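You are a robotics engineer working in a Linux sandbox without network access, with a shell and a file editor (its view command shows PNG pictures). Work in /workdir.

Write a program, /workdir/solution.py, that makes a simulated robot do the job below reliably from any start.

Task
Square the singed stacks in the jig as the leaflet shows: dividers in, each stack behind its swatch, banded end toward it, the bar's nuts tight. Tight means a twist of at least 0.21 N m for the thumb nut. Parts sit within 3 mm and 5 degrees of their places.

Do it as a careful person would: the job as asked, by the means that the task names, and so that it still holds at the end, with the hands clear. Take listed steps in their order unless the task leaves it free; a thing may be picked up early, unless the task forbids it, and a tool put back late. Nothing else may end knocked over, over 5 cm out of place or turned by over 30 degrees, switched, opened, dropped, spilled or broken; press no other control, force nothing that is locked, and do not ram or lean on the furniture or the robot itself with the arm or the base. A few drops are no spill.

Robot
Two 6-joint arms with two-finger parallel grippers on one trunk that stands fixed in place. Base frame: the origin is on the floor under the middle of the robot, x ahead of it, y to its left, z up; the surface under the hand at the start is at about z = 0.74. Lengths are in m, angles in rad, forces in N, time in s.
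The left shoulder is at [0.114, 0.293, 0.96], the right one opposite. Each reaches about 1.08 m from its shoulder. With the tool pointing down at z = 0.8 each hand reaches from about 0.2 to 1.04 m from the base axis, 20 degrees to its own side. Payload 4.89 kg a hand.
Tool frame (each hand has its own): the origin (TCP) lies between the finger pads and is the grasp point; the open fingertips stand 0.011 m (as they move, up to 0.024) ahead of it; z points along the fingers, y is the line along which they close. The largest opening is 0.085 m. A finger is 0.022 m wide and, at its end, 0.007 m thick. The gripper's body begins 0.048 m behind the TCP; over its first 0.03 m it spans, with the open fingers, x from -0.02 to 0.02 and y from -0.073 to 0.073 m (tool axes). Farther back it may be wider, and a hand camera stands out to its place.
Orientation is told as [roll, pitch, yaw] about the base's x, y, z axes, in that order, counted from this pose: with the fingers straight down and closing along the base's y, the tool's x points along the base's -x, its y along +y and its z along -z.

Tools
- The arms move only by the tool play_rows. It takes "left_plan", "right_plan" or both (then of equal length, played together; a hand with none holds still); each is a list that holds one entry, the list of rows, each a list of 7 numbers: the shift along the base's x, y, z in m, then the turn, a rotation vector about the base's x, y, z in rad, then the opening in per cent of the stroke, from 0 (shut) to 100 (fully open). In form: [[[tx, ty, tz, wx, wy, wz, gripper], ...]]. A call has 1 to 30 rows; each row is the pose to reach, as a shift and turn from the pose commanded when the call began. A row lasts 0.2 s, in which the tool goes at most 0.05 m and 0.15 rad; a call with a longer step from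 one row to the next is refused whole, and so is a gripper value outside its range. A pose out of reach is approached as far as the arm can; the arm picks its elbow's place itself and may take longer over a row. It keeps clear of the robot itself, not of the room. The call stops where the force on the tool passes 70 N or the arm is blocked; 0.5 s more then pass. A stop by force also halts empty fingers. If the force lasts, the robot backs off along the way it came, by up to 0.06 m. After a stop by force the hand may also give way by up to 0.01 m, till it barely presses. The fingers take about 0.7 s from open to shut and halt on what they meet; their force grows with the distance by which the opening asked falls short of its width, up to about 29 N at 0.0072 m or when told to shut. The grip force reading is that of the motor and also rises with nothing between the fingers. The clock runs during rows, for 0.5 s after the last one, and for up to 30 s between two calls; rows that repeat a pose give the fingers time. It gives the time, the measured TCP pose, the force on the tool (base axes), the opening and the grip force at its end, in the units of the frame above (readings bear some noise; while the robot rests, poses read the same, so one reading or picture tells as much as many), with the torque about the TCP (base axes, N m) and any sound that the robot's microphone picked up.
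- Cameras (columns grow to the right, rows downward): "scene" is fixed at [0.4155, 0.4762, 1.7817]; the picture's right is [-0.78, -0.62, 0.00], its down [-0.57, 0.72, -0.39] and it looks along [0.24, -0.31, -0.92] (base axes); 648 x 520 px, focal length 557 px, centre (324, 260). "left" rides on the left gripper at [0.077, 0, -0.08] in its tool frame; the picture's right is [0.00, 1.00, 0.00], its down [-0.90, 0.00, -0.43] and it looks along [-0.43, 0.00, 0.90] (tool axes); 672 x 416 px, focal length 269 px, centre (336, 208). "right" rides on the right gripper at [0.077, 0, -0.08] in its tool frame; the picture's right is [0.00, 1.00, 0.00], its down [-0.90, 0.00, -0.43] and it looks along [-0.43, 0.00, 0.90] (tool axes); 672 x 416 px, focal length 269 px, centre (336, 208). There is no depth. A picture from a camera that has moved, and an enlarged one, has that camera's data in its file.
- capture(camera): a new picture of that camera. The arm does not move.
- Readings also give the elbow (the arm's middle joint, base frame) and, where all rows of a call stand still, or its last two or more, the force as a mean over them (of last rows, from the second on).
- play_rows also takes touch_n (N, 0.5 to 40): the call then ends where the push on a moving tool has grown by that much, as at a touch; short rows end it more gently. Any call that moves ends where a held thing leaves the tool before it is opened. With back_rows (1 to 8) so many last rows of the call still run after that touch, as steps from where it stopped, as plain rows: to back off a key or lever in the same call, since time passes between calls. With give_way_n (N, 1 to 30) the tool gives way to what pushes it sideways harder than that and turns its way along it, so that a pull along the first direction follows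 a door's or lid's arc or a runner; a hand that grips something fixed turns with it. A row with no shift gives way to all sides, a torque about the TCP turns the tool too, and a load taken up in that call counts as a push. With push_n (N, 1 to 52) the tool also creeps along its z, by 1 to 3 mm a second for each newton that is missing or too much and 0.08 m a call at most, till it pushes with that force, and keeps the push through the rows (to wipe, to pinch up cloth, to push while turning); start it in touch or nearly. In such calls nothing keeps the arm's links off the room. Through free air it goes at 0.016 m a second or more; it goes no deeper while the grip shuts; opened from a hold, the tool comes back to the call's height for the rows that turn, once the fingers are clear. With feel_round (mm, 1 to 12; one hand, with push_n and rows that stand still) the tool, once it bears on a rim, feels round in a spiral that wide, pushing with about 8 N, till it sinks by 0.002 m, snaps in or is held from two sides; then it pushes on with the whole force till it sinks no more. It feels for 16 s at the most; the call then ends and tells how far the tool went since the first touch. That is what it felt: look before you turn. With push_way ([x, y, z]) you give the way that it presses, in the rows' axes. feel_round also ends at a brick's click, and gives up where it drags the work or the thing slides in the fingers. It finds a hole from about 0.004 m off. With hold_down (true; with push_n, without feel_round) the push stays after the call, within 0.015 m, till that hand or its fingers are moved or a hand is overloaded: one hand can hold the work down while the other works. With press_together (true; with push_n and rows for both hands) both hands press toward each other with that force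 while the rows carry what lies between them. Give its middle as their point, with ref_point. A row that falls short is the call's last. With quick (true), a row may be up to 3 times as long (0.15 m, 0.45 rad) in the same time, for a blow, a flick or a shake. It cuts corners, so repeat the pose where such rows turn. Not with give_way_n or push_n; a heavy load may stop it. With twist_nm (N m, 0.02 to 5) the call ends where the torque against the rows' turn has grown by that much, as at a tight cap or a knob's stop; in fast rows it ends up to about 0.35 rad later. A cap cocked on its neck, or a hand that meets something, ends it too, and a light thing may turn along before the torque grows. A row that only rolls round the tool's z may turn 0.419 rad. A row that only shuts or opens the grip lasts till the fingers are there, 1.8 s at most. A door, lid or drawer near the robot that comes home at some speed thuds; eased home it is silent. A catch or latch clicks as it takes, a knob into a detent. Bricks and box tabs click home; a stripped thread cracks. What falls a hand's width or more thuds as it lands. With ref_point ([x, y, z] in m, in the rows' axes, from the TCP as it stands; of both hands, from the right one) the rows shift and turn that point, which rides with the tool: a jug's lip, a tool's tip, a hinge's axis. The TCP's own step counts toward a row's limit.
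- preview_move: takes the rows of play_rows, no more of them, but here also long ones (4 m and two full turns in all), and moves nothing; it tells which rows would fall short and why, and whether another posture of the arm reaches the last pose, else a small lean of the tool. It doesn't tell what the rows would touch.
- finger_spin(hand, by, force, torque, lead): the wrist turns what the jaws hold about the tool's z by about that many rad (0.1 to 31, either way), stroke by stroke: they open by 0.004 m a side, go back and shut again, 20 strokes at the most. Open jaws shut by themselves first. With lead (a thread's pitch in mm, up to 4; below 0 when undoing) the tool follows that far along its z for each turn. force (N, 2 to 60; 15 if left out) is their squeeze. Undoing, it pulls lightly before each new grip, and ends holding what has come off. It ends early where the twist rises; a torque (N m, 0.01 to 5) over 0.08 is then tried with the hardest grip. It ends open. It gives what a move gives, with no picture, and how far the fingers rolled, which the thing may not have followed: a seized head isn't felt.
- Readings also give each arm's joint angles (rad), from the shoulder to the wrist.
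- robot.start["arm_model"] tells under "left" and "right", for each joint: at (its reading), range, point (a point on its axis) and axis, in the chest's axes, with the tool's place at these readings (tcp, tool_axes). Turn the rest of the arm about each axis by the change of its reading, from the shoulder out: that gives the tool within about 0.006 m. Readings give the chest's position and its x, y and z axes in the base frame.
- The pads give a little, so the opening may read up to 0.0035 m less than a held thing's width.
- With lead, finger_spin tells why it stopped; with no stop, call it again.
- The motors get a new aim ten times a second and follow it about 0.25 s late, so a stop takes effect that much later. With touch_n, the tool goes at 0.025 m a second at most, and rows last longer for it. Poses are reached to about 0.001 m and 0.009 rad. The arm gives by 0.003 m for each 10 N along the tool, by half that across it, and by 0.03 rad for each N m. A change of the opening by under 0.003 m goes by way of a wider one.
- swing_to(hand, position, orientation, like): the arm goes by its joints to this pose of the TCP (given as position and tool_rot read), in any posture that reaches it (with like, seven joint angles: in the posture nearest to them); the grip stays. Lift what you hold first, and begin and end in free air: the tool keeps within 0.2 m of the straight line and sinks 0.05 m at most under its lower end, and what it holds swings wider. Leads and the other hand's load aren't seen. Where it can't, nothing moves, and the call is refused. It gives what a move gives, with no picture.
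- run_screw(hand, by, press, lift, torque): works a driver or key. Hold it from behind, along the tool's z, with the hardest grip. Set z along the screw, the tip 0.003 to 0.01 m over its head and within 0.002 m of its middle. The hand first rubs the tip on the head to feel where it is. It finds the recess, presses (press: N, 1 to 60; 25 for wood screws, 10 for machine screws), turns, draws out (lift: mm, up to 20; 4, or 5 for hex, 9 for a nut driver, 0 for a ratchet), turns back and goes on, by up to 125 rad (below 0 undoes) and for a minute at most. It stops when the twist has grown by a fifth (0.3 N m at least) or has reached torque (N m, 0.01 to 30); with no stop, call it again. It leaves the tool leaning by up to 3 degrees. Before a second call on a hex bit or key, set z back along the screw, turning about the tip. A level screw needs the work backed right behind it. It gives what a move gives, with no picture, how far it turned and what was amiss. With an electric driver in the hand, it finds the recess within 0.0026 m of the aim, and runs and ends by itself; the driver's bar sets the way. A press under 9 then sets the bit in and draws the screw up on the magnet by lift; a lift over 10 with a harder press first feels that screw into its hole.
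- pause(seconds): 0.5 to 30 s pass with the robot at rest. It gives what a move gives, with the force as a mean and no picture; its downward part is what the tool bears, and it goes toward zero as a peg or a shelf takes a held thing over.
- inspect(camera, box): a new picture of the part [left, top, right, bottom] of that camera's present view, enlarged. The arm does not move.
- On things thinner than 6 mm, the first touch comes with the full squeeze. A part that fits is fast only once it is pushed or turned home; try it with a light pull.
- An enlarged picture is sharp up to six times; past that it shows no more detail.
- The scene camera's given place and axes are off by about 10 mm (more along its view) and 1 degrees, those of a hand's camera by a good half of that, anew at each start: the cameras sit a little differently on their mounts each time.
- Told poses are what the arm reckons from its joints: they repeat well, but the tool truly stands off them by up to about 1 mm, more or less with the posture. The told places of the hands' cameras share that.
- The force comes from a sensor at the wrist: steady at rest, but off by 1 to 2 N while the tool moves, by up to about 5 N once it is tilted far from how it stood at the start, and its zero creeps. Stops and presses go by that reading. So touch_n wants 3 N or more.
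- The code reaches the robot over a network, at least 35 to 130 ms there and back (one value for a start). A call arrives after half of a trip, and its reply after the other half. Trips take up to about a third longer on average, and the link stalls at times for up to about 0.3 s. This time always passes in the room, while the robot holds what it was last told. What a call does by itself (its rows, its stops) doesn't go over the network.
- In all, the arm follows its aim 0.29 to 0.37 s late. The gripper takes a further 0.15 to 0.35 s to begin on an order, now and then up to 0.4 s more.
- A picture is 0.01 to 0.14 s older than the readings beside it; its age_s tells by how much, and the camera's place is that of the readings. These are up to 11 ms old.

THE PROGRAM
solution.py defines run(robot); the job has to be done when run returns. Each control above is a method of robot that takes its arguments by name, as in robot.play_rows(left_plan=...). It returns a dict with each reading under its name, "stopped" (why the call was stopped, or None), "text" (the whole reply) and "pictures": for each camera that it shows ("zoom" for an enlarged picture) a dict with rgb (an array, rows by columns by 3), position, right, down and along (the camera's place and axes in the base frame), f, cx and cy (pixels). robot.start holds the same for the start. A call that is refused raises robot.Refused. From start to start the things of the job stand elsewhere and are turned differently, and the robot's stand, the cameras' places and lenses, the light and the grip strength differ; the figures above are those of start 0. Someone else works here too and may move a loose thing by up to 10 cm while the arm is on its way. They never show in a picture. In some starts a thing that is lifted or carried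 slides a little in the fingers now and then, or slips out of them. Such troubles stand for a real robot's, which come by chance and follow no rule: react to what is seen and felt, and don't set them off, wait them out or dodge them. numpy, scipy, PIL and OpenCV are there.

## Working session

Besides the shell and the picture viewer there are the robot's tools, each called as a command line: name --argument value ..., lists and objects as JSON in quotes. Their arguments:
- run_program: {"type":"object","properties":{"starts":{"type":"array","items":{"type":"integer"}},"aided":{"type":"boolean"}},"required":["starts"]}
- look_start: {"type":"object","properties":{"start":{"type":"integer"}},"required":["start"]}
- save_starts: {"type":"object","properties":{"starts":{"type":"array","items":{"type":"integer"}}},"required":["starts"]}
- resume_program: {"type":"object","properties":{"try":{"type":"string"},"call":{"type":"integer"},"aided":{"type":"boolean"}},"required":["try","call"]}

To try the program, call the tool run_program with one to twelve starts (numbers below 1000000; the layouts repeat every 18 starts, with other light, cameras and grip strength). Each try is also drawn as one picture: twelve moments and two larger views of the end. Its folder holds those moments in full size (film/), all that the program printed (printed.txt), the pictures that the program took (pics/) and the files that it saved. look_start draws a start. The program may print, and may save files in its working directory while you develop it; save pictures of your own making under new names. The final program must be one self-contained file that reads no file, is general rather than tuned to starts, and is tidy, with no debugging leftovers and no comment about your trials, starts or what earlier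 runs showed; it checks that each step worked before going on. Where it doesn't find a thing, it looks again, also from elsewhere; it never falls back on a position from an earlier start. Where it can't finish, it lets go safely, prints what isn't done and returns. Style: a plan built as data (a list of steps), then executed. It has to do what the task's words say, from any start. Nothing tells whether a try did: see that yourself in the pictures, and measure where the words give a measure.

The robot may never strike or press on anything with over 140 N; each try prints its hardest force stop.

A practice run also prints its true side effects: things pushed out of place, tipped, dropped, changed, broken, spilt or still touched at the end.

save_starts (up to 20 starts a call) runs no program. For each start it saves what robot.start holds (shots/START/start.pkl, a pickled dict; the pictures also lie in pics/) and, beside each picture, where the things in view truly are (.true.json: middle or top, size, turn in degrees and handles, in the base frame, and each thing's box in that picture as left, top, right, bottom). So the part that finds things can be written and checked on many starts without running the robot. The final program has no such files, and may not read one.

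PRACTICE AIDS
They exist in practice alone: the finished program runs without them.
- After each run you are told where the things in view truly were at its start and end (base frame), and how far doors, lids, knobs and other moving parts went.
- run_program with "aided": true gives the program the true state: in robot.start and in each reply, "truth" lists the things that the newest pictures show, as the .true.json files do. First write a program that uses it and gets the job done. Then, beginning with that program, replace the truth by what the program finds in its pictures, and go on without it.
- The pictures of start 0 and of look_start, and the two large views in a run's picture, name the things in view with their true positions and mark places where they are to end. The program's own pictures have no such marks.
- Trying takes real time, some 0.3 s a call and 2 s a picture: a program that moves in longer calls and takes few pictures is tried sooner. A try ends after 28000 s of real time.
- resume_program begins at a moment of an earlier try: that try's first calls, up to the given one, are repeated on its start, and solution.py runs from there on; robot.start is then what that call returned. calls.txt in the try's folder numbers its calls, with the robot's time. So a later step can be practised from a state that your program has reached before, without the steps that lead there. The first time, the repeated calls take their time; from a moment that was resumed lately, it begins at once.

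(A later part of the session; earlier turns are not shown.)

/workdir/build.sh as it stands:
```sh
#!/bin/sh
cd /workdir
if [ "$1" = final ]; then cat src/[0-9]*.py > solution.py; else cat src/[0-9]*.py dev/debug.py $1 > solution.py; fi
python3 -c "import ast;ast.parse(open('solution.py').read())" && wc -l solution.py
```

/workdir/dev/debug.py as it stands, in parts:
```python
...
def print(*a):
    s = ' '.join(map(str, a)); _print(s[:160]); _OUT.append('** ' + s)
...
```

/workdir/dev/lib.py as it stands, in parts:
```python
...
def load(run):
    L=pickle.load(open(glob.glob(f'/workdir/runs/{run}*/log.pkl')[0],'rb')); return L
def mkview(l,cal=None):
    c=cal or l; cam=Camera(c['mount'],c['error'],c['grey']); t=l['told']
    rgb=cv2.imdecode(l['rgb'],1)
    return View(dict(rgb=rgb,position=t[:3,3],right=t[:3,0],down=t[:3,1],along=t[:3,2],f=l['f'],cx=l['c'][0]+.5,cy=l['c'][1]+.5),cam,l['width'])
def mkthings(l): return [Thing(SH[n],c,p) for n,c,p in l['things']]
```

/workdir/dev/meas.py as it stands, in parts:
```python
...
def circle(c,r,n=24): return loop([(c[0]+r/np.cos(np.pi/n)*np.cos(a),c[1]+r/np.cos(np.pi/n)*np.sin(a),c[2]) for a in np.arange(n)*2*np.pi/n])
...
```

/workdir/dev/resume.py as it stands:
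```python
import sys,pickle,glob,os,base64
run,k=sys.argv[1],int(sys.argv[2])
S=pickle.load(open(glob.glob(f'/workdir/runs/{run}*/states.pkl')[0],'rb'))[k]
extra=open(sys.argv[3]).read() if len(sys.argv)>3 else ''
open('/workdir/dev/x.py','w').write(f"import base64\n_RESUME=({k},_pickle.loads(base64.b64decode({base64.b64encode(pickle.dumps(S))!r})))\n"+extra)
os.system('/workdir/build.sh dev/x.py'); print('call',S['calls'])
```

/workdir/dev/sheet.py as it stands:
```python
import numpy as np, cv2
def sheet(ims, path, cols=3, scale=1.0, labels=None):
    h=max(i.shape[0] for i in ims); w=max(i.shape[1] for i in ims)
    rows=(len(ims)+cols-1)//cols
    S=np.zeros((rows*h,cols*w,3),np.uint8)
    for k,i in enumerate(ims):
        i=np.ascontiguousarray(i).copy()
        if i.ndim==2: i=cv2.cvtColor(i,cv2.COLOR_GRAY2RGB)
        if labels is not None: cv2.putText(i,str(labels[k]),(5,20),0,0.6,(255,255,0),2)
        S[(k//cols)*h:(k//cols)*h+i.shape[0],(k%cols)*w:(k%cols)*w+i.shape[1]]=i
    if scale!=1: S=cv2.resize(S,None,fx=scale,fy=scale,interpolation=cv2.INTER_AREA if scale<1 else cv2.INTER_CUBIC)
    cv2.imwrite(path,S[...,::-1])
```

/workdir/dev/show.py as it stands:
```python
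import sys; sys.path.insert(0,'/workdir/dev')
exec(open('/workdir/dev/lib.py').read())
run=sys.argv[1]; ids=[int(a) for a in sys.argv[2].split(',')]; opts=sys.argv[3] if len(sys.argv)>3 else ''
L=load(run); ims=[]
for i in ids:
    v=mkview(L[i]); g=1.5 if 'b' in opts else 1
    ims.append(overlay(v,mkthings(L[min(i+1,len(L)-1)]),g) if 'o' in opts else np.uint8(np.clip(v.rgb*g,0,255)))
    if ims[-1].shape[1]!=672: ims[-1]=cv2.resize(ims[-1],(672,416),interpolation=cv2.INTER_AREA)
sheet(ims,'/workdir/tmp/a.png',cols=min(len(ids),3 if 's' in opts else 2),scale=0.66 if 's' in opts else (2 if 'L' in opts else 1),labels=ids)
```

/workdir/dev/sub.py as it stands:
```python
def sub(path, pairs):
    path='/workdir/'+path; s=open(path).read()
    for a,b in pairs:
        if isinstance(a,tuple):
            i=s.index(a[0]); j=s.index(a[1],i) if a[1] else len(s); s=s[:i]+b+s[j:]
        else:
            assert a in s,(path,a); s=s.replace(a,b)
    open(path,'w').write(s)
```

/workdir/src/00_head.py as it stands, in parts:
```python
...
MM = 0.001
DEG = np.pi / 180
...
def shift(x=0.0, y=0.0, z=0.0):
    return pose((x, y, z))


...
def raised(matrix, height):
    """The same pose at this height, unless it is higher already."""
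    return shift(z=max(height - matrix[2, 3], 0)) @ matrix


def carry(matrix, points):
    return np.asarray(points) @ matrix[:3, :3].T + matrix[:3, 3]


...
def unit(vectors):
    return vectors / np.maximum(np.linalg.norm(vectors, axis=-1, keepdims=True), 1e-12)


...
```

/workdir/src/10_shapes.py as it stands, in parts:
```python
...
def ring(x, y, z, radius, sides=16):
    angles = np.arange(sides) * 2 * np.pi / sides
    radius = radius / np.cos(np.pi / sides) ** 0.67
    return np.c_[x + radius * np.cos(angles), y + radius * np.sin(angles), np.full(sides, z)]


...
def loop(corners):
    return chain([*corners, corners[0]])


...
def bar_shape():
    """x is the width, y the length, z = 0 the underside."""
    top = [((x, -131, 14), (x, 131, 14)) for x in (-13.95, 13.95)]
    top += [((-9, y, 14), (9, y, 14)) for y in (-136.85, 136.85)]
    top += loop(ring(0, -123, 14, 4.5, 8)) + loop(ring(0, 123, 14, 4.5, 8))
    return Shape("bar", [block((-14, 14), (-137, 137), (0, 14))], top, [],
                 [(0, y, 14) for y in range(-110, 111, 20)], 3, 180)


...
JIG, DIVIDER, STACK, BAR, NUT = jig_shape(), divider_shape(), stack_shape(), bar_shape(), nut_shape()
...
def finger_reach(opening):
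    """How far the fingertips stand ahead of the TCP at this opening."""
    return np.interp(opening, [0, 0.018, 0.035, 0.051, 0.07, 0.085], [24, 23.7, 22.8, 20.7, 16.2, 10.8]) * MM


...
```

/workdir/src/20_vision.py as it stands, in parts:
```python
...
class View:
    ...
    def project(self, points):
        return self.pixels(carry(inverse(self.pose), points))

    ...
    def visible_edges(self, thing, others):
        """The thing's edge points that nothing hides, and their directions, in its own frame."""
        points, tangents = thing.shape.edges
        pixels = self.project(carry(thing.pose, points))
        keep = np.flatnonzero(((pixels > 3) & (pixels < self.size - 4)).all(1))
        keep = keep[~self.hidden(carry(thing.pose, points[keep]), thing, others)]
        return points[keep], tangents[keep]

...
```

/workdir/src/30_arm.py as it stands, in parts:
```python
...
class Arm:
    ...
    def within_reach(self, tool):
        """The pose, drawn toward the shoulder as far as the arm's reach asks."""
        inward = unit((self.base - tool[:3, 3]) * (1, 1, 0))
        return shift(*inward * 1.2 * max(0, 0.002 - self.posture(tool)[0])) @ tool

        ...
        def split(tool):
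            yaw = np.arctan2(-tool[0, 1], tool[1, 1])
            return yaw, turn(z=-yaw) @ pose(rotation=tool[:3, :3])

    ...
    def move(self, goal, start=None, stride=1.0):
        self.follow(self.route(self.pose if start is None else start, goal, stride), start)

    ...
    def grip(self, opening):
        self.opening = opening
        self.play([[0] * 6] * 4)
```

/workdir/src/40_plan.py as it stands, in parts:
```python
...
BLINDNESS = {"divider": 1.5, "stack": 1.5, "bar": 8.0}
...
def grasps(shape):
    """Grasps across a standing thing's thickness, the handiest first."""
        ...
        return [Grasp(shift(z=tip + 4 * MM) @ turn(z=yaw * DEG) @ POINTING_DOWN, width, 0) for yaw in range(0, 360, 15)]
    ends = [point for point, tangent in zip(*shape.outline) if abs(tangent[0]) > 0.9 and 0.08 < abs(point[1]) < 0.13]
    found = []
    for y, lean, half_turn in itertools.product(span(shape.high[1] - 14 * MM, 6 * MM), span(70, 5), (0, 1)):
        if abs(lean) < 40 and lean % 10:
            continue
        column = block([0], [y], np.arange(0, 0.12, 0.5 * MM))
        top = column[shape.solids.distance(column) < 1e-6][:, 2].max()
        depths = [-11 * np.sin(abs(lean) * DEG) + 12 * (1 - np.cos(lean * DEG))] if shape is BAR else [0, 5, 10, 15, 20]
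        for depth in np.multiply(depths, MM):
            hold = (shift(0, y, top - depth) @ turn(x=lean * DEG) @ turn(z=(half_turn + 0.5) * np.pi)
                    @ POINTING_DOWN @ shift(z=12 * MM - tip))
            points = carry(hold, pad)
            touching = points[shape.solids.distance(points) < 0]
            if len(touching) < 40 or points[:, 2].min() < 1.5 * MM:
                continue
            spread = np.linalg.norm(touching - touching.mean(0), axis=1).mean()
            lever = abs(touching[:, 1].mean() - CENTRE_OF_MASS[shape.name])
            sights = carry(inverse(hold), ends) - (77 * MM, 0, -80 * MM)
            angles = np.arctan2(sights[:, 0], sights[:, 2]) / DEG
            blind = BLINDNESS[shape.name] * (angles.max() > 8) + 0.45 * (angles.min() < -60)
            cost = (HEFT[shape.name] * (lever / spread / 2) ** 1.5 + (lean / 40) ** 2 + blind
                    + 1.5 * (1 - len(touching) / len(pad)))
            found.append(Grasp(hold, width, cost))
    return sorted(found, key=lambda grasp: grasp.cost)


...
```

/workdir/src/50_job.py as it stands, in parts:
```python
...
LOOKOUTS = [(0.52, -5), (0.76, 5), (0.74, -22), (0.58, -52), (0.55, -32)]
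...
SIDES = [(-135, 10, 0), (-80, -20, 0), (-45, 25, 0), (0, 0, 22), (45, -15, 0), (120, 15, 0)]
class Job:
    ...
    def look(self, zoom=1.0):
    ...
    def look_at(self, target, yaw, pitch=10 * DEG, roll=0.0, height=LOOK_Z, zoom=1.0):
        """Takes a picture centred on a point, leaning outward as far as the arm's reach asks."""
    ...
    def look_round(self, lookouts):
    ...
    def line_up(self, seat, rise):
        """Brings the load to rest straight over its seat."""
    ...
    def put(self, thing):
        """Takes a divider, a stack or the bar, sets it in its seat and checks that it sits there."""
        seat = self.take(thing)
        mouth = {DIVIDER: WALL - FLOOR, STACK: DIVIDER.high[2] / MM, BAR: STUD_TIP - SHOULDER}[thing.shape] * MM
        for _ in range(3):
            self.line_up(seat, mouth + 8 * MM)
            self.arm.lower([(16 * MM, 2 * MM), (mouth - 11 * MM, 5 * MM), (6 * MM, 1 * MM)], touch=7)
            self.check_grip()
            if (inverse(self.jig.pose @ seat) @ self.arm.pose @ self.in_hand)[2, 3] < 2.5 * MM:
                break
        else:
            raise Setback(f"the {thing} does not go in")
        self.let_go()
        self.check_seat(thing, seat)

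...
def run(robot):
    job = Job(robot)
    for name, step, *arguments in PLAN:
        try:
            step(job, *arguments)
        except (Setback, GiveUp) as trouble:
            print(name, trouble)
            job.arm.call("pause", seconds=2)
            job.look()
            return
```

```bash
cd /workdir && for s in 19 23 24; do echo "--- $s"; tac runs/014_start$s/log.txt | sed '/== step/q' | tac | cut -c1-230 | sed 's/stopped in row \([0-9]*\) (left hand): the force on the tool.*/TOUCH \1/'; done; python3 dev/show.py 014_start24 -1,-2 >/dev/null
```

```text
--- 19
== step 2 at call 42
  best_grasp 0.2s red divider cost=2.0 tip y=14 z=58 lean=-20 cam=0.9
   [42] t=137 play l [13]  p=[937.5 351.3 881.7] w=85.1 F=[-0.6  0.1  0.9] T=[-1. -5.  0.]  
   [43] pic 15
  fit red divider v[15] sup=0.99 tint=1.00 d=[-0.  -0.4  0.1  0.1  0.1  0.1]
   [44] t=139 play l [3]  p=[938.8 351.9 881. ] w=25.2 F=[0.5 0.1 0.7] T=[-1.  8. -4.]  
   [45] t=140 play l [4]  p=[938.8 351.9 881. ] w=25.2 F=[0.6 0.1 0.8] T=[-2.  9. -3.]  
   [46] t=143 play l [11] {'touch_n': 6} p=[938.6 351.6 829.7] w=25.2 F=[1.1 0.1 0.8] T=[ 0. 14. -3.]  
   [47] t=145 play l [4]  p=[938.5 351.6 829.7] w=16.1 F=[ 1.1 -0.1  0.9] T=[ 1. 15. -5.]  
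   [48] t=147 play l [5]  p=[938.5 351.7 849.3] w=16.1 F=[ 0.6  1.3 -0.8] T=[-17.   8.  -9.]  
   [49] t=151 play l [17]  p=[780.3 135.3 884.7] w=16.1 F=[-0.1  0.  -0.6] T=[2. 0. 0.]  
   [50] pic 16
  fit red divider v[16] sup=0.87 tint=0.92 d=[-0.3  1.7 -3.1  1.5  0.   0.2]
  load in tool [ 9.5 -0.3 85.5] in jig [-0.  -0.8 95.5] tilt 1.6
   [51] t=153 play l [3]  p=[780.1 135.3 887.4] w=16.1 F=[0.3 0.6 0. ] T=[-4.  6. -6.]  
   [52] pic 17
  fit red divider v[17] sup=0.92 tint=1.00 d=[-0.4  0.4 -1.8  0.6 -0.  -0.2]
  load in tool [10.5 -0.7 87.1] in jig [ 0.4  0.6 97.1] tilt 0.4
   [53] t=154 play l [3]  p=[779.8 136.4 888.5] w=16.1 F=[-0.3  0.1  0.5] T=[4. 3. 1.]  
   [54] t=156 play l [21] {'touch_n': 7} p=[780.2 136.1 876.7] w=0.0 F=[0.9 0.9 0.9] T=[-12.  12.  -9.] stopped in row 8 (left hand): the held thing left the tool; the commanded pose is now the measured one {'stopped in row 8 (lef
** second divider the red divider is not in the fingers as it should be
   [55] t=159 paus l [] {'seconds': 2} p=[780.2 136.1 876.7] w=0.0 F=[0.4 0.6 0.9] T=[-7.  5. -7.]  
   [56] pic 18
--- 23
== step 6 at call 110
  best_grasp 0.2s brown stack cost=1.4 tip y=-20 z=78 lean=20 cam=-0.9
   [110] t=277 play l [15]  p=[974.  468.5 914.3] w=85.1 F=[1.2 0.  0.4] T=[-1. 17. -5.]  
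   [111] pic 31
  fit brown stack v[31] sup=0.94 tint=0.89 d=[-0.  -0.1  0.3 -0.  -0.   0. ]
   [112] t=279 play l [3]  p=[973.8 467.4 914.4] w=41.6 F=[0.5 0.7 0.1] T=[-11.   5.  -2.]  
   [113] t=280 play l [4]  p=[973.8 467.4 914.4] w=41.6 F=[0.8 0.6 0.2] T=[-9.  9. -3.]  
   [114] t=284 play l [14] {'touch_n': 6} p=[973.4 467.6 848.5] w=41.6 F=[1.6 0.2 0.9] T=[-3. 22. -6.]  
   [115] t=286 play l [4]  p=[973.3 467.7 848.5] w=32.0 F=[1.3 0.1 0.8] T=[-1. 19. -5.]  
   [116] t=288 play l [5]  p=[973.3 467.5 867.9] w=32.0 F=[ 1.1 -0.1 -0.9] T=[ 3. 17. -3.]  
   [117] t=290 play l [19]  p=[817.6 278.8 979.6] w=0.0 F=[ 1.4  1.2 -2.4] T=[-19.  12.  -8.] stopped in row 12 (left hand): the held thing left the tool; the commanded pose is now the measured one {'stopped in row 12 (left hand)'
** brown stack the arm was stopped on its way: stopped in row 12 (left hand): the held thing left the tool; the commanded pose is now the measured one
   [118] t=293 paus l [] {'seconds': 2} p=[817.1 277.7 983.6] w=0.0 F=[1.2 0.2 0. ] T=[-4. 14. -5.]  
   [119] pic 32
--- 24
== step 4 at call 80
  best_grasp 1.1s blue stack cost=0.5 tip y=-6 z=78 lean=0 cam=-1.0
   [80] t=220 play l [15]  p=[855.1 368.7 913.9] w=85.2 F=[ 0.2  0.5 -0.4] T=[-8.  3.  0.]  
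   [81] pic 24
  fit blue stack v[24] sup=0.88 tint=0.90 d=[ 0.1  0.8 -0.2  0.  -0.  -0. ]
   [82] t=222 play l [3]  p=[855.1 367.8 915.2] w=41.2 F=[0.  0.9 0.1] T=[-13.  -1.   0.]  
   [83] t=223 play l [4]  p=[855.1 367.8 915.2] w=41.2 F=[ 0.1  0.6 -0.1] T=[-9.  1.  0.]  
   [84] t=226 play l [13] {'touch_n': 6} p=[855.4 367.7 849.7] w=41.2 F=[0.6 1.4 0.5] T=[-20.   8.   0.]  
   [85] t=228 play l [4]  p=[855.3 367.6 850. ] w=32.0 F=[0.5 0.  0.9] T=[-10.   9.   0.]  
   [86] t=230 play l [5]  p=[854.8 367.9 869.7] w=32.0 F=[-0.1  0.5 -1.7] T=[-8. -3. -3.]  
   [87] t=233 play l [14]  p=[775.8 178.6 943.3] w=0.0 F=[ 0.2  1.1 -0.4] T=[-15.   3.  -2.] stopped in row 14 (left hand): the held thing left the tool; the commanded pose is now the measured one {'stopped in row 14 (left hand)':
** blue stack the arm was stopped on its way: stopped in row 14 (left hand): the held thing left the tool; the commanded pose is now the measured one
   [88] t=236 paus l [] {'seconds': 2} p=[775.4 178.7 942.9] w=0.0 F=[ 0.2  0.2 -0.8] T=[-2.  3.  1.]  
   [89] pic 25
```

View /workdir/runs/014_start24/film.png

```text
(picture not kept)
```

```bash
cd /workdir && python3 dev/show.py 014_start19 15,16,17,18 o && tac runs/014_start22/log.txt | sed '/== step/q' | tac | cut -c1-200 | sed 's/stopped in row \([0-9]*\) (left hand): the force on the tool.*/TOUCH \1/'
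```

```text
== step 8 at call 151
  best_grasp 0.4s steel bar cost=3.1 tip y=18 z=8 lean=30 cam=0.9
   [151] t=387 play l [23]  p=[383.3 -61.2 822. ] w=85.3 F=[-1.1 -0.4  0.1] T=[  2. -16.  -2.]  
   [152] pic 42
  fit steel bar v[42] sup=1.00 tint=1.00 d=[ 0.5  0.7 -0.5 -0.1 -0.  -0. ]
   [153] t=390 play l [3]  p=[383.1 -60.  821.8] w=36.7 F=[-1.  -0.5  0.4] T=[ -2. -17.  -4.]  
   [154] t=391 play l [4]  p=[383.1 -60.  821.8] w=36.7 F=[-0.8 -0.5  0.6] T=[ -2. -16.  -1.]  
   [155] t=394 play l [10] {'touch_n': 6} p=[382.9 -60.1 775.5] w=36.7 F=[-0.3  0.3  0.8] T=[-12. -12.   6.]  
   [156] t=396 play l [4]  p=[382.9 -60.1 775.6] w=27.9 F=[-1.2  0.7  0.4] T=[-22. -24.   6.]  
   [157] t=398 play l [5]  p=[383.6 -60.1 795.1] w=27.9 F=[-1.   0.  -2.5] T=[ -3. -16.  -1.]  
   [158] t=402 play l [19]  p=[749.4 201.8 927. ] w=27.9 F=[-0.8 -0.1 -2.1] T=[ -6. -14.   0.]  
   [159] pic 43
  fit steel bar v[43] sup=0.92 tint=1.00 d=[-0.3  2.   0.8 -1.7 -0.   0.1]
  load in tool [-17.2  -0.3  21. ] in jig [  2.2  -3.6 165.7] tilt -1.6
   [160] t=404 play l [3]  p=[750.9 200.  926.3] w=27.9 F=[-1.4 -0.1 -2. ] T=[ -8. -23.  -2.]  
   [161] pic 44
  fit steel bar v[44] sup=0.92 tint=1.00 d=[ 0.   0.1  0.5 -0.3  0.   0. ]
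  load in tool [-16.9  -0.3  20.6] in jig [  0.6  -3.8 165.3] tilt -0.5
   [162] t=405 play l [3]  p=[751.8 199.6 926.5] w=27.9 F=[-0.9  0.4 -2.1] T=[-11. -15.   2.]  
   [163] t=407 play l [18] {'touch_n': 7} p=[751.5 198.9 916.8] w=27.9 F=[-0.7  0.4 -1.4] T=[-15. -16.   4.] TOUCH 8
   [164] t=410 play l [7]  p=[751.5 199.8 925.9] w=27.9 F=[-1.2 -0.9 -2. ] T=[  3. -20.  -7.]  
   [165] pic 45
  fit steel bar v[45] sup=0.71 tint=1.00 d=[-0.   1.3  0.1 -1.6  0.  -0. ]
  best_fit 0.5s steel bar v[45] sup=0.91 crisp=0.95
  load in tool [-16.7  -0.3  20.2] in jig [  0.6  -4.2 165.3] tilt -1.4
   [166] t=412 play l [3]  p=[752.  199.3 925.4] w=27.9 F=[-1.4 -0.4 -2.3] T=[ -1. -22.  -6.]  
   [167] pic 46
  fit steel bar v[46] sup=0.91 tint=1.00 d=[ 0.   0.1  0.2 -0.1 -0.   0. ]
  load in tool [-16.6  -0.3  20.1] in jig [  0.3  -4.1 164.8] tilt -0.3
   [168] t=413 play l [3]  p=[751.7 198.3 925.6] w=27.9 F=[-1.  -0.1 -2.4] T=[ -5. -18.  -2.]  
   [169] t=415 play l [18] {'touch_n': 7} p=[752.5 198.4 916.4] w=27.9 F=[-1.1 -0.7 -0.6] T=[ 8. -7.  5.] TOUCH 8
   [170] t=417 play l [7]  p=[751.8 199.2 924.7] w=27.9 F=[-1.1 -0.8 -2. ] T=[  2. -20.  -5.]  
   [171] pic 47
  fit steel bar v[47] sup=0.77 tint=1.00 d=[-0.   1.2  0.3 -1.4 -0.  -0.1]
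  best_fit 0.5s steel bar v[47] sup=0.91 crisp=0.96
  load in tool [-16.5  -0.3  19.6] in jig [  0.4  -3.9 165.1] tilt -1.4
   [172] t=419 play l [3]  p=[751.7 198.2 925.3] w=27.9 F=[-1.1  0.  -2.3] T=[ -6. -18.  -2.]  
   [173] pic 48
  fit steel bar v[48] sup=0.92 tint=1.00 d=[-0.  0.  0. -0.  0.  0.]
  load in tool [-16.4  -0.3  19.6] in jig [  0.3  -3.2 165.2] tilt 0.0
   [174] t=421 play l [3]  p=[753.3 198.6 924.5] w=27.9 F=[-1.4 -0.5 -2.5] T=[ -1. -21.  -5.]  
   [175] t=423 play l [18] {'touch_n': 7} p=[752.7 198.1 915.6] w=27.9 F=[-1.6 -0.3  0. ] T=[ -8. -19.   0.] TOUCH 8
** clamp bar the steel bar does not go in
   [176] t=426 paus l [] {'seconds': 2} p=[752.8 198.3 915.8] w=27.9 F=[-1.3 -0.2 -2.4] T=[ -3. -21.  -5.]  
   [177] pic 49
```

View /workdir/tmp/a.png

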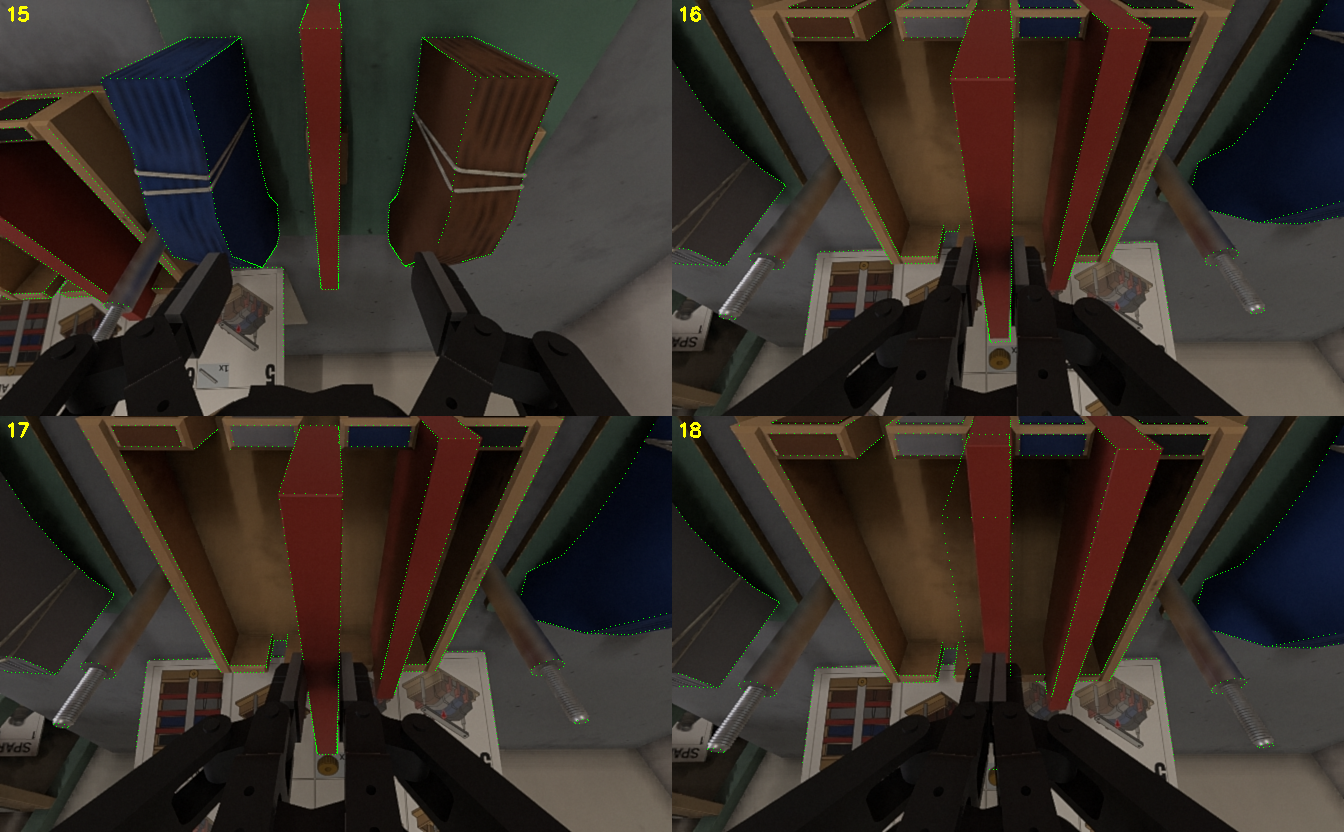

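```bash
cd /workdir && cat > dev/crop.py <<'E'
import sys; sys.path.insert(0,'/workdir/dev')
exec(open('/workdir/dev/lib.py').read())
def crop(v,things,box,k=4,gain=1.0):
    x0,y0,x1,y1=box
    im=cv2.resize(np.uint8(np.clip(v.rgb[y0:y1,x0:x1]*gain,0,255)),None,fx=k,fy=k,interpolation=cv2.INTER_CUBIC)
    for t in things:
        p,_=v.visible_edges(t,things)
        for u in v.project(carry(t.pose,p)):
            cv2.circle(im,(int(round((u[0]-x0+.5)*k-.5)),int(round((u[1]-y0+.5)*k-.5))),1,(0,255,0),-1)
    return im
if __name__=='__main__':
    L=load(sys.argv[1]); ims=[]
    for spec in sys.argv[2:]:
        i,*box=map(int,spec.split(','))
        ims.append(crop(mkview(L[i]),mkthings(L[min(i+1,len(L)-1)]),box[:4],box[4] if len(box)>4 else 4))
    sheet(ims,'/workdir/tmp/a.png',cols=len(ims))
E
python3 dev/crop.py 014_start22 42,280,0,400,200 43,280,0,400,200 44,280,0,400,200; grep -n calibrate runs/014_start22/log.txt runs/014_start18/log.txt runs/014_start20/log.txt| cut -c1-250; grep -h -A22 '== step 8' runs/014_start18/log.txt runs/014_start20/log.txt | grep 'fit\|load\|touch_n.: 7' | cut -c1-150
```

```text
runs/014_start22/log.txt:26:  calibrate 5.9s [76.8 72.5 71.7 66.9 70.7 69.3 78.6 78.6 75.5 71.  65.2] err=[ 3.  -4.  -9.7 -0.3  0.2  0.1] jig=[749.6 194.4 741.1] -53.3
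runs/014_start22/log.txt:27:  calibrate 5.8s [83.9 82.2 80.5 81.5 81.9 78.2 82.7 83.  81.9 83.5 73.5] err=[ 3.  -3.8 -9.7 -0.3  0.2  0.1] jig=[749.6 194.4 741. ] 126.7
runs/014_start18/log.txt:26:  calibrate 5.7s [83.7 76.1 84.4 76.9 82.3 84.8 80.9 73.9 80.8 77.  81.3] err=[-4.2 -1.9  6.9  0.4  0.4 -0.2] jig=[745.4 178.5 741.2] 149.4
runs/014_start18/log.txt:27:  calibrate 5.7s [78.5 67.5 75.8 66.7 70.5 75.  75.7 69.  76.9 66.8 76.2] err=[-4.2 -2.1  6.7  0.4  0.4 -0.2] jig=[745.5 178.5 741.4] -30.6
runs/014_start20/log.txt:26:  calibrate 5.7s [73.7 80.5 75.8 76.4 79.  78.6 71.8 75.5 72.5 78.4 75. ] err=[-2.7  0.8  8.4  0.4 -0.2 -0. ] jig=[760.5 155.5 741.2] -135.0
runs/014_start20/log.txt:27:  calibrate 5.5s [66.2 71.7 70.9 70.5 73.6 67.3 68.  67.3 69.7 75.2 72.1] err=[-2.5  0.4  8.6  0.3 -0.2 -0. ] jig=[760.5 155.5 741. ] 45.0
  fit steel bar v[41] sup=1.00 tint=1.00 d=[ 0.4 -0.1 -0.4 -0.1  0.   0. ]
  fit steel bar v[42] sup=0.98 tint=1.00 d=[ 0.2 -0.3  0.3 -0.6  0.   0.2]
  load in tool [-19.5   0.2  20.3] in jig [ -0.7  -3.9 165. ] tilt -0.6
   [159] t=397 play l [18] {'touch_n': 7} p=[742.6 184.8 888.9] w=28.1 F=[ 0.1  0.3 -2.9] T=[ 4. 19.  5.] stopped in row 18 (left hand): the force on 
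  fit wooden jig v[43, 44] sup=0.87 tint=1.00 d=[ 0.4  0.7 -0.   0.1  0.  -0. ]
  fit steel bar v[40] sup=1.00 tint=1.00 d=[-0.3 -0.4  0.4  0.  -0.  -0.1]
  fit steel bar v[41] sup=1.00 tint=1.00 d=[-0.1  1.4 -1.  -1.  -0.  -0.2]
  load in tool [-18.6  -0.1  22.2] in jig [  1.1  -3.9 164. ] tilt -0.8
  fit steel bar v[42] sup=0.99 tint=1.00 d=[-0.   0.1 -0.  -0.  -0.  -0. ]
  load in tool [-18.5  -0.1  22.3] in jig [  0.2  -3.7 164.4] tilt -0.4
   [160] t=382 play l [18] {'touch_n': 7} p=[754.1 154.8 889.6] w=27.9 F=[0.5 0.6 4.6] T=[  6.   6. -10.]  
```

View /workdir/tmp/a.png

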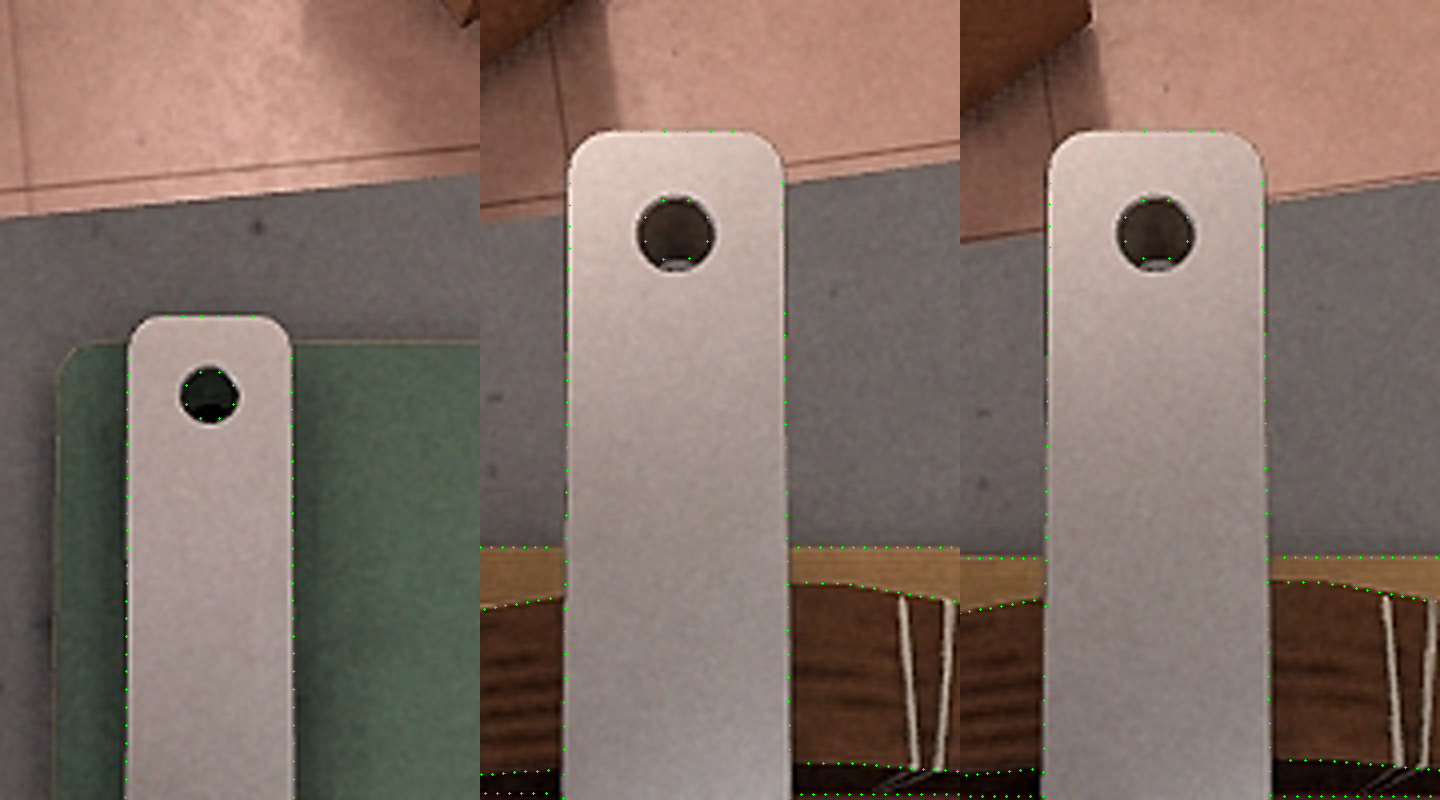

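```bash
cd /workdir && cat > dev/brief.py <<'E'
import sys,re,glob
for d in sys.argv[1:]:
  for f in sorted(glob.glob(f'/workdir/runs/{d}*/log.txt')):
    print('#####',f.split('/')[-2]); L=open(f).read().split('\n'); out=''
    for i,l in enumerate(L):
        if l.startswith('== step'): out+='\n'+l.split()[2]+'@'+l.split()[-1]+' '
        elif 'best_grasp' in l and 'best_grasp' not in L[i+1]: out+=re.sub(r'.*s (\w+) (\w+) cost=',r'\1 \2 c',l).replace('tip ','').replace('lean','L')+' '
        elif 'load in tool' in l: out+='| '+re.sub(r'\s+',' ',re.sub(r'.*sup=(\S+) .*d=',r'\1',L[i-1]) if 'best_fit' not in L[i-1] else 'BF')+' '
        elif 'misfit' in l: out+='=> '+re.sub(r'\s+',' ',l[l.index('['):])+' '
        elif l.startswith('**'): out+=' '+l[:120]
        elif 'left the tool' in l: out+=' LEFT '
    print(out.strip())
E
python3 dev/brief.py 014_start18 014_start20 014_start23 014_start24 014_start19| sed 's/\(-\?0\)\.\([] ]\)/0\2/g'
```

```text
##### 014_start18
0@0 
1@24 red divider c1.5 y=14 z=48 L=-20 cam=0.9 | 0.91[ 0.2 0.6 -0.5 0.1 0.3 0 ] => [-0.1 -1.5 0 -0.2 0.1 -0.1] 
2@42 red divider c2.0 y=-18 z=52 L=0 cam=-1.0 | 0.91[-0.2 -1.6 -2.6 -1.7 0 0.1] | 0.95[0 -0.5 -0.1 -0.5 0 0 ] => [ 0.8 1.1 -0.8 1. -0.5 0 ] 
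3@62 red divider c1.4 y=-30 z=38 L=0 cam=-1.0 | 0.99[-0.1 -0.4 0.9 -0.6 -0.2 -0.1] => [ 0.1 0.7 -1.3 0.7 0 -0.2] 
4@79 blue stack c0.5 y=-6 z=78 L=0 cam=-1.0 | 0.85[-0.3 -0.3 0.3 0 0 -0.1] => [-1.3 0.2 0.8 0.1 0.2 -0.2] 
5@96 black stack c2.7 y=-24 z=72 L=0 cam=-1.0 | BF | 0.96[ 0 0 0 0 0 0] => [-1.3 1.5 1.1 0.2 0.1 -0.1] 
6@115 brown stack c1.1 y=-22 z=77 L=10 cam=-1.0 | 0.94[-0.3 0.7 0.3 0.5 0.1 -0.2] => [ 0.6 0.1 0.3 0.3 -0.4 -0.1] 
7@132 grey stack c1.4 y=0 z=77 L=0 cam=1.0 | 0.84[-0.2 -0.2 0.1 -0.1 0.3 0.1] => [-0.4 0 0.7 -0.2 0 -0.3] 
8@149 steel bar c3.1 y=18 z=8 L=30 cam=0.9 | 0.98[ 0.2 -0.3 0.3 -0.6 0 0.2] => [-0.1 -1.1 -0.1 0.1 -0.1 0.2] 
9@166 brass nut c0.2 y=0 z=4 L=0 cam=0.0 | 0.88[-0.4 0.2 1. 0 0 0 ] => [-0.4 0.2 0.8 -0.1 -0.1 0 ] 
10@186 brass nut c0.2 y=0 z=4 L=0 cam=0.0 | 0.98[0 0.2 0.6 0 0 0 ] => [-0.5 -0.4 0.8 0.1 -0.1 0 ]
##### 014_start20
0@0 
1@24 red divider c2.0 y=30 z=44 L=-30 cam=0.9 | 0.89[-0.2 0.8 -1.1 -0.1 0 -0.1] => [ 0.5 -0.6 0.8 -0.1 -0.1 0 ] 
2@42 red divider c2.0 y=14 z=58 L=-20 cam=0.9 | 0.83[ 0 0.8 0.2 -0.6 0 0.2] => [0 0.3 0.7 0 -0.1 0 ] 
3@59 red divider c1.3 y=8 z=48 L=-20 cam=0.9 | 0.92[0 -0.2 -0.8 -0.1 0 -0.1] => [ 0.1 -0.8 0.4 0.1 -0.1 0 ] 
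4@76 blue stack c0.5 y=-6 z=78 L=0 cam=-1.0 | 0.93[-0.1 0 0.4 0 0.1 0.1] => [-1.6 -0.1 1.2 0 0.2 0.2] 
5@93 black stack c2.7 y=-24 z=72 L=0 cam=-1.0 | 0.94[ 0.2 -0.2 0.4 0 0 0.1] => [-1.9 0.2 0.9 0.3 0.6 -0.1] 
6@110 brown stack c1.2 y=-22 z=77 L=10 cam=-1.0 | 0.90[ 0.2 0.7 0.6 0.4 -0.1 0 ] | 0.90[ 0 0 0 0 0 0] => [ 1.5 0.2 0.7 0.5 -0.3 -0.4] 
7@129 grey stack c1.1 y=-6 z=73 L=0 cam=-1.0 | 0.83[-0.1 -0.4 -0.3 -0.2 0.1 0 ] => [-0.4 -0.4 1.2 -0.2 0.1 -0.2] 
8@148 steel bar c3.7 y=18 z=8 L=30 cam=0.9 | 1.00[-0.1 1.4 -1. -1. 0 -0.2] | 0.99[0 0.1 0 0 0 0 ] => [ 0.4 0.5 -0.1 -0.7 -0.1 0.2] 
9@167 brass nut c0.2 y=0 z=4 L=0 cam=0.0 | 0.89[-0.1 0 0.1 0 0 0 ] => [-0.4 0.1 0.9 0 -0.2 0 ] 
10@187 brass nut c0.7 y=0 z=4 L=0 cam=0.0 | 0.96[ 0 -0.2 0.1 0 0 0 ] => [ 0 0.5 0.2 -0.2 0.1 0 ]
##### 014_start23
0@0 
1@24 red divider c2.7 y=46 z=40 L=-40 cam=0.8 | 0.96[ 0 0.1 0.4 0.1 0 0 ] => [ 0 -0.1 0.8 0.1 0 -0.1] 
2@42 red divider c2.0 y=14 z=58 L=-20 cam=0.9 | 0.91[0 0.2 0.2 0 0.1 -0.1] => [ 0.1 -0.8 0.5 -0.1 0.1 0.1] 
3@59 red divider c1.3 y=8 z=48 L=-20 cam=0.9 | 0.93[ 0.3 -0.5 0.2 -0.2 -0.1 0 ] => [-0.3 -0.3 0.2 -0.2 0.2 -0.2] 
4@76 blue stack c0.5 y=-6 z=78 L=0 cam=-1.0 | 0.85[-0.3 0.5 -0.3 0.4 0.1 0.1] => [-1. -0.5 0.6 0.1 0.4 0.2] 
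5@93 black stack c1.9 y=-20 z=78 L=20 cam=-0.9 | 0.91[-0.4 0.5 -0.6 0 0.1 -0.1] => [-0.4 0.4 1.1 0.1 0 -0.1] 
6@110 brown stack c1.4 y=-20 z=78 L=20 cam=-0.9  LEFT  ** brown stack the arm was stopped on its way: stopped in row 12 (left hand): the held thing left the tool; the commande
##### 014_start24
0@0 
1@24 red divider c1.8 y=32 z=43 L=-20 cam=0.9 | 0.87[ 0.6 -0.2 -0.8 0.2 0.3 0 ] => [ 0.3 0.5 0.7 -0.1 -0.1 0.1] 
2@42 red divider c1.9 y=-18 z=52 L=0 cam=-1.0 | BF | 0.97[0 -0.2 -0.1 -0.1 0 0 ] => [0 1.6 -0.9 1. -0.4 0 ] 
3@62 red divider c1.3 y=8 z=53 L=-20 cam=0.9 | 0.89[ 0.7 0.7 -0.1 0.2 0.1 -0.2] => [-0.5 -0.5 0.5 0 0.1 0 ] 
4@80 blue stack c0.5 y=-6 z=78 L=0 cam=-1.0  LEFT  ** blue stack the arm was stopped on its way: stopped in row 14 (left hand): the held thing left the tool; the commanded
##### 014_start19
0@0 
1@24 red divider c2.2 y=30 z=39 L=-30 cam=0.9 | 0.91[-0.6 -0.4 -0.4 0.2 -0.2 0.1] => [ 0.3 -0.7 0.6 -0.2 -0.2 -0.1] 
2@42 red divider c2.0 y=14 z=58 L=-20 cam=0.9 | 0.87[-0.3 1.7 -3.1 1.5 0 0.2] | 0.92[-0.4 0.4 -1.8 0.6 0 -0.2]  LEFT  ** second divider the red divider is not in the fingers as it should be
```

```bash
cd /workdir && cat > tmp/a.py <<'E'
import sys; sys.path.insert(0,'/workdir/dev')
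from sub import sub
sub('src/10_shapes.py',[("loop(ring(0, -123, 14, 4.5, 8)) + loop(ring(0, 123, 14, 4.5, 8))","loop(ring(0, -123, 14, 5.1, 12)) + loop(ring(0, 123, 14, 5.1, 12))")])
sub('src/40_plan.py',[
("""            blind = BLINDNESS[shape.name] * (angles.max() > 8) + 0.45 * (angles.min() < -60)
""","""            slant = unit(ends[angles.argmax()] - carry(hold, (77 * MM, 0, -80 * MM)))[1]
            blind = BLINDNESS[shape.name] * (1 if angles.max() > 8 else min(1, 1.5 * slant ** 2)) + 0.3 * (angles.min() < -60)
"""),
("+ 1.5 * (1 - len(touching)","+ 3.5 * (1 - len(touching)"),
("[0, 5, 10, 15, 20]","[0, 5, 10, 15, 20, 25]"),
])
sub('src/50_job.py',[
("""        for _ in range(3):
            self.line_up(seat, mouth + 8 * MM)
""","""        for offset in (0, 0, 2.5, -2.5, 5, -5) if thing.shape is BAR else (0, 0, 0):
            self.line_up(seat @ shift(y=offset * MM), mouth + 8 * MM)
"""),
("""            job.look()
""","""            job.arm.opening = max(job.arm.width, 0.01) if job.arm.width < 0.005 else 0
            job.arm.move(job.arm.within_reach(raised(job.arm.pose, 1.1)))
            if job.arm.width < 0.012:
                job.held = None
                job.arm.grip(0.0852)
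                job.look_round(LOOKOUTS)
                for side in SIDES[::2]:
                    job.look_at(job.jig.middle, side[0] * DEG)
"""),
])
exec(open('/workdir/dev/lib.py').read())
for sh in (BAR,DIVIDER,STACK):
  for g in grasps(sh)[:12:2 if sh is not STACK else 1]:
    z = g.hold[:3, 2]; tip = carry(g.hold, [0, 0, finger_reach(g.width)])
    print(sh.name,f'cost={g.cost:.1f} tip y={tip[1] * 1e3:.0f} z={tip[2] * 1e3:.1f} lean={np.arctan2(z[1], -z[2]) / DEG:.0f} cam={g.hold[1, 0]:.1f}')
E
python3 tmp/a.py; cat > tmp/e1.py <<'E'
PLAN = PLAN[:9]
E
python3 dev/resume.py 014_start22 8 tmp/e1.py
```

```text
bar cost=6.2 tip y=-42 z=2.0 lean=0 cam=-1.0
bar cost=6.5 tip y=-40 z=3.9 lean=10 cam=-1.0
bar cost=6.8 tip y=-48 z=2.0 lean=0 cam=-1.0
bar cost=6.8 tip y=-38 z=3.9 lean=-10 cam=-1.0
bar cost=7.2 tip y=-44 z=3.9 lean=-10 cam=-1.0
bar cost=7.4 tip y=-38 z=5.8 lean=20 cam=-0.9
divider cost=0.6 tip y=-18 z=32.5 lean=0 cam=-1.0
divider cost=0.7 tip y=-24 z=32.5 lean=0 cam=-1.0
divider cost=0.7 tip y=-16 z=32.7 lean=10 cam=-1.0
divider cost=0.8 tip y=-30 z=32.5 lean=0 cam=-1.0
divider cost=0.9 tip y=-20 z=32.7 lean=-10 cam=-1.0
divider cost=0.9 tip y=-26 z=32.7 lean=-10 cam=-1.0
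stack cost=0.1 tip y=-6 z=68.0 lean=0 cam=-1.0
stack cost=0.1 tip y=-12 z=68.0 lean=0 cam=-1.0
stack cost=0.2 tip y=-4 z=68.2 lean=10 cam=-1.0
stack cost=0.2 tip y=-14 z=68.2 lean=-10 cam=-1.0
stack cost=0.2 tip y=2 z=67.2 lean=10 cam=-1.0
stack cost=0.3 tip y=-18 z=67.5 lean=0 cam=-1.0
stack cost=0.3 tip y=0 z=67.0 lean=0 cam=-1.0
stack cost=0.3 tip y=-20 z=67.7 lean=-10 cam=-1.0
stack cost=0.3 tip y=-10 z=68.2 lean=10 cam=-1.0
stack cost=0.4 tip y=-8 z=68.2 lean=-10 cam=-1.0
stack cost=0.4 tip y=-6 z=68.0 lean=0 cam=1.0
stack cost=0.5 tip y=-26 z=67.2 lean=-10 cam=-1.0
1420 solution.py
call 151
```

resume_program --try "014_start22" --call 151

```text
start 22: the program ran to its end; ended at 416 s after 17 calls; force stops 0; side effects: none; picture: runs/015_start22/film.png
truly, at the start (base frame, m): squaring jig middle [0.75, 0.194, 0.815], turned 127.0 degrees; black lining stack middle [0.466, -0.041, 0.802], turned -141.0 degrees; blue lining stack middle [0.873, 0.361, 0.802], turned -132.0 degrees; grey lining stack middle [0.596, 0.061, 0.797], turned -108.0 degrees; brown lining stack middle [0.969, 0.468, 0.802], turned -132.0 degrees; divider middle [1.016, 0.522, 0.784], turned -132.0 degrees; divider middle [0.918, 0.412, 0.784], turned -132.0 degrees; divider middle [0.525, 0.008, 0.784], turned -141.0 degrees; clamp bar middle [0.388, -0.066, 0.756], turned -51.0 degrees; thumb nut middle [0.863, 0.563, 0.757], turned 138.0 degrees; thumb nut middle [0.777, 0.47, 0.757], turned 52.0 degrees; divider board middle [0.475, 0.005, 0.75], turned -141.0 degrees; squaring leaflet middle [0.881, -0.091, 0.873], turned -141.0 degrees
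truly, at the end (base frame, m): squaring jig middle [0.75, 0.194, 0.815], turned 127.0 degrees; black lining stack middle [0.797, 0.131, 0.807], turned 126.0 degrees; blue lining stack middle [0.765, 0.174, 0.807], turned 127.0 degrees; grey lining stack middle [0.734, 0.216, 0.807], turned 127.0 degrees; brown lining stack middle [0.703, 0.257, 0.807], turned 127.0 degrees; divider middle [0.782, 0.153, 0.789], turned -53.0 degrees; divider middle [0.75, 0.195, 0.789], turned -53.0 degrees; divider middle [0.718, 0.236, 0.789], turned -54.0 degrees; clamp bar middle [0.754, 0.196, 0.868], turned -53.0 degrees; thumb nut middle [0.863, 0.563, 0.757], turned 138.0 degrees; thumb nut middle [0.777, 0.47, 0.757], turned 52.0 degrees; squaring leaflet middle [0.881, -0.091, 0.873], turned -141.0 degrees; sandal leaflet middle [0.471, -0.698, 0.983], turned -135.0 degrees; stack board middle [0.922, 0.461, 0.75], turned -132.0 degrees; divider board middle [0.475, 0.005, 0.75], turned -141.0 degrees
```

```bash
cd /workdir && cut -c1-170 runs/015*/log.txt
```

```text
== step 8 at call 151
  best_grasp 0.4s steel bar cost=6.4 tip y=42 z=2 lean=0 cam=1.0
   [151] t=386 play l [22]  p=[360.1 -33.4 822. ] w=85.3 F=[0.3 0.4 0.9] T=[-5.  5.  1.]  
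   [152] pic 0
  fit steel bar v[0] sup=0.99 tint=1.00 d=[ 0.3 -0.2 -0.4 -0.   0.   0.1]
   [153] t=388 play l [3]  p=[361.2 -32.8 822.1] w=36.7 F=[-0.8  0.  -0.1] T=[ -1. -13.   1.]  
   [154] t=390 play l [4]  p=[361.2 -32.8 822.1] w=36.7 F=[-0.8 -0.1 -0.4] T=[  0. -12.   1.]  
   [155] t=392 play l [10] {'touch_n': 6} p=[361.3 -32.9 773.1] w=36.7 F=[-0.6  0.1  0.7] T=[ 0. -9.  2.]  
   [156] t=394 play l [4]  p=[361.2 -32.9 773.1] w=27.9 F=[-0.5  1.   0.2] T=[-30. -21.   2.]  
   [157] t=396 play l [5]  p=[361.4 -32.6 793. ] w=27.9 F=[-0.1  0.7 -3.2] T=[-1.  7.  1.]  
   [158] t=401 play l [19]  p=[727.9 230.  924.9] w=27.9 F=[-0.2  0.1 -2.8] T=[9. 4. 1.]  
   [159] pic 1
  fit steel bar v[1] sup=0.98 tint=1.00 d=[-0.4  0.  -0.4  0.3 -0.  -0.1]
  load in tool [-42.   -0.4  25.5] in jig [ -0.4  -3.3 164.9] tilt 0.2
   [160] t=402 play l [3]  p=[728.6 230.9 924.4] w=27.9 F=[-0.2  0.5 -2.7] T=[2. 3. 2.]  
   [161] t=406 play l [18] {'touch_n': 7} p=[728.5 230.8 884.9] w=27.9 F=[-0.6  0.1  2.9] T=[13. 19. 17.]  
   [162] t=409 play l [4]  p=[728.4 230.8 884.9] w=32.8 F=[0.5 0.4 0.4] T=[-5.  5.  1.]  
   [163] t=410 play l [4]  p=[728.4 231.  913.4] w=32.3 F=[-0.2  0.1 -0.8] T=[-2. -2.  1.]  
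   [164] t=413 play l [4]  p=[728.5 231.1 913.3] w=85.3 F=[-0.1 -0.1 -0.2] T=[ 1. -2.  0.]  
   [165] pic 2
   [166] t=416 play l [10]  p=[ 749.9  200.5 1020.1] w=85.3 F=[-0.3  0.2 -0.3] T=[-3. -6.  2.]  
   [167] pic 3
  fit wooden jig v[2, 3] sup=0.83 tint=1.00 d=[ 0.3  0.3 -0.5  0.1  0.1  0. ]
  best_fit 0.5s steel bar v[2, 3] sup=0.96 crisp=0.98
  misfit steel bar [-0.1 -0.3 -1.6  0.1  0.  -0. ]
```

```bash
cd /workdir && ./build.sh
```

```text
1417 solution.py
```

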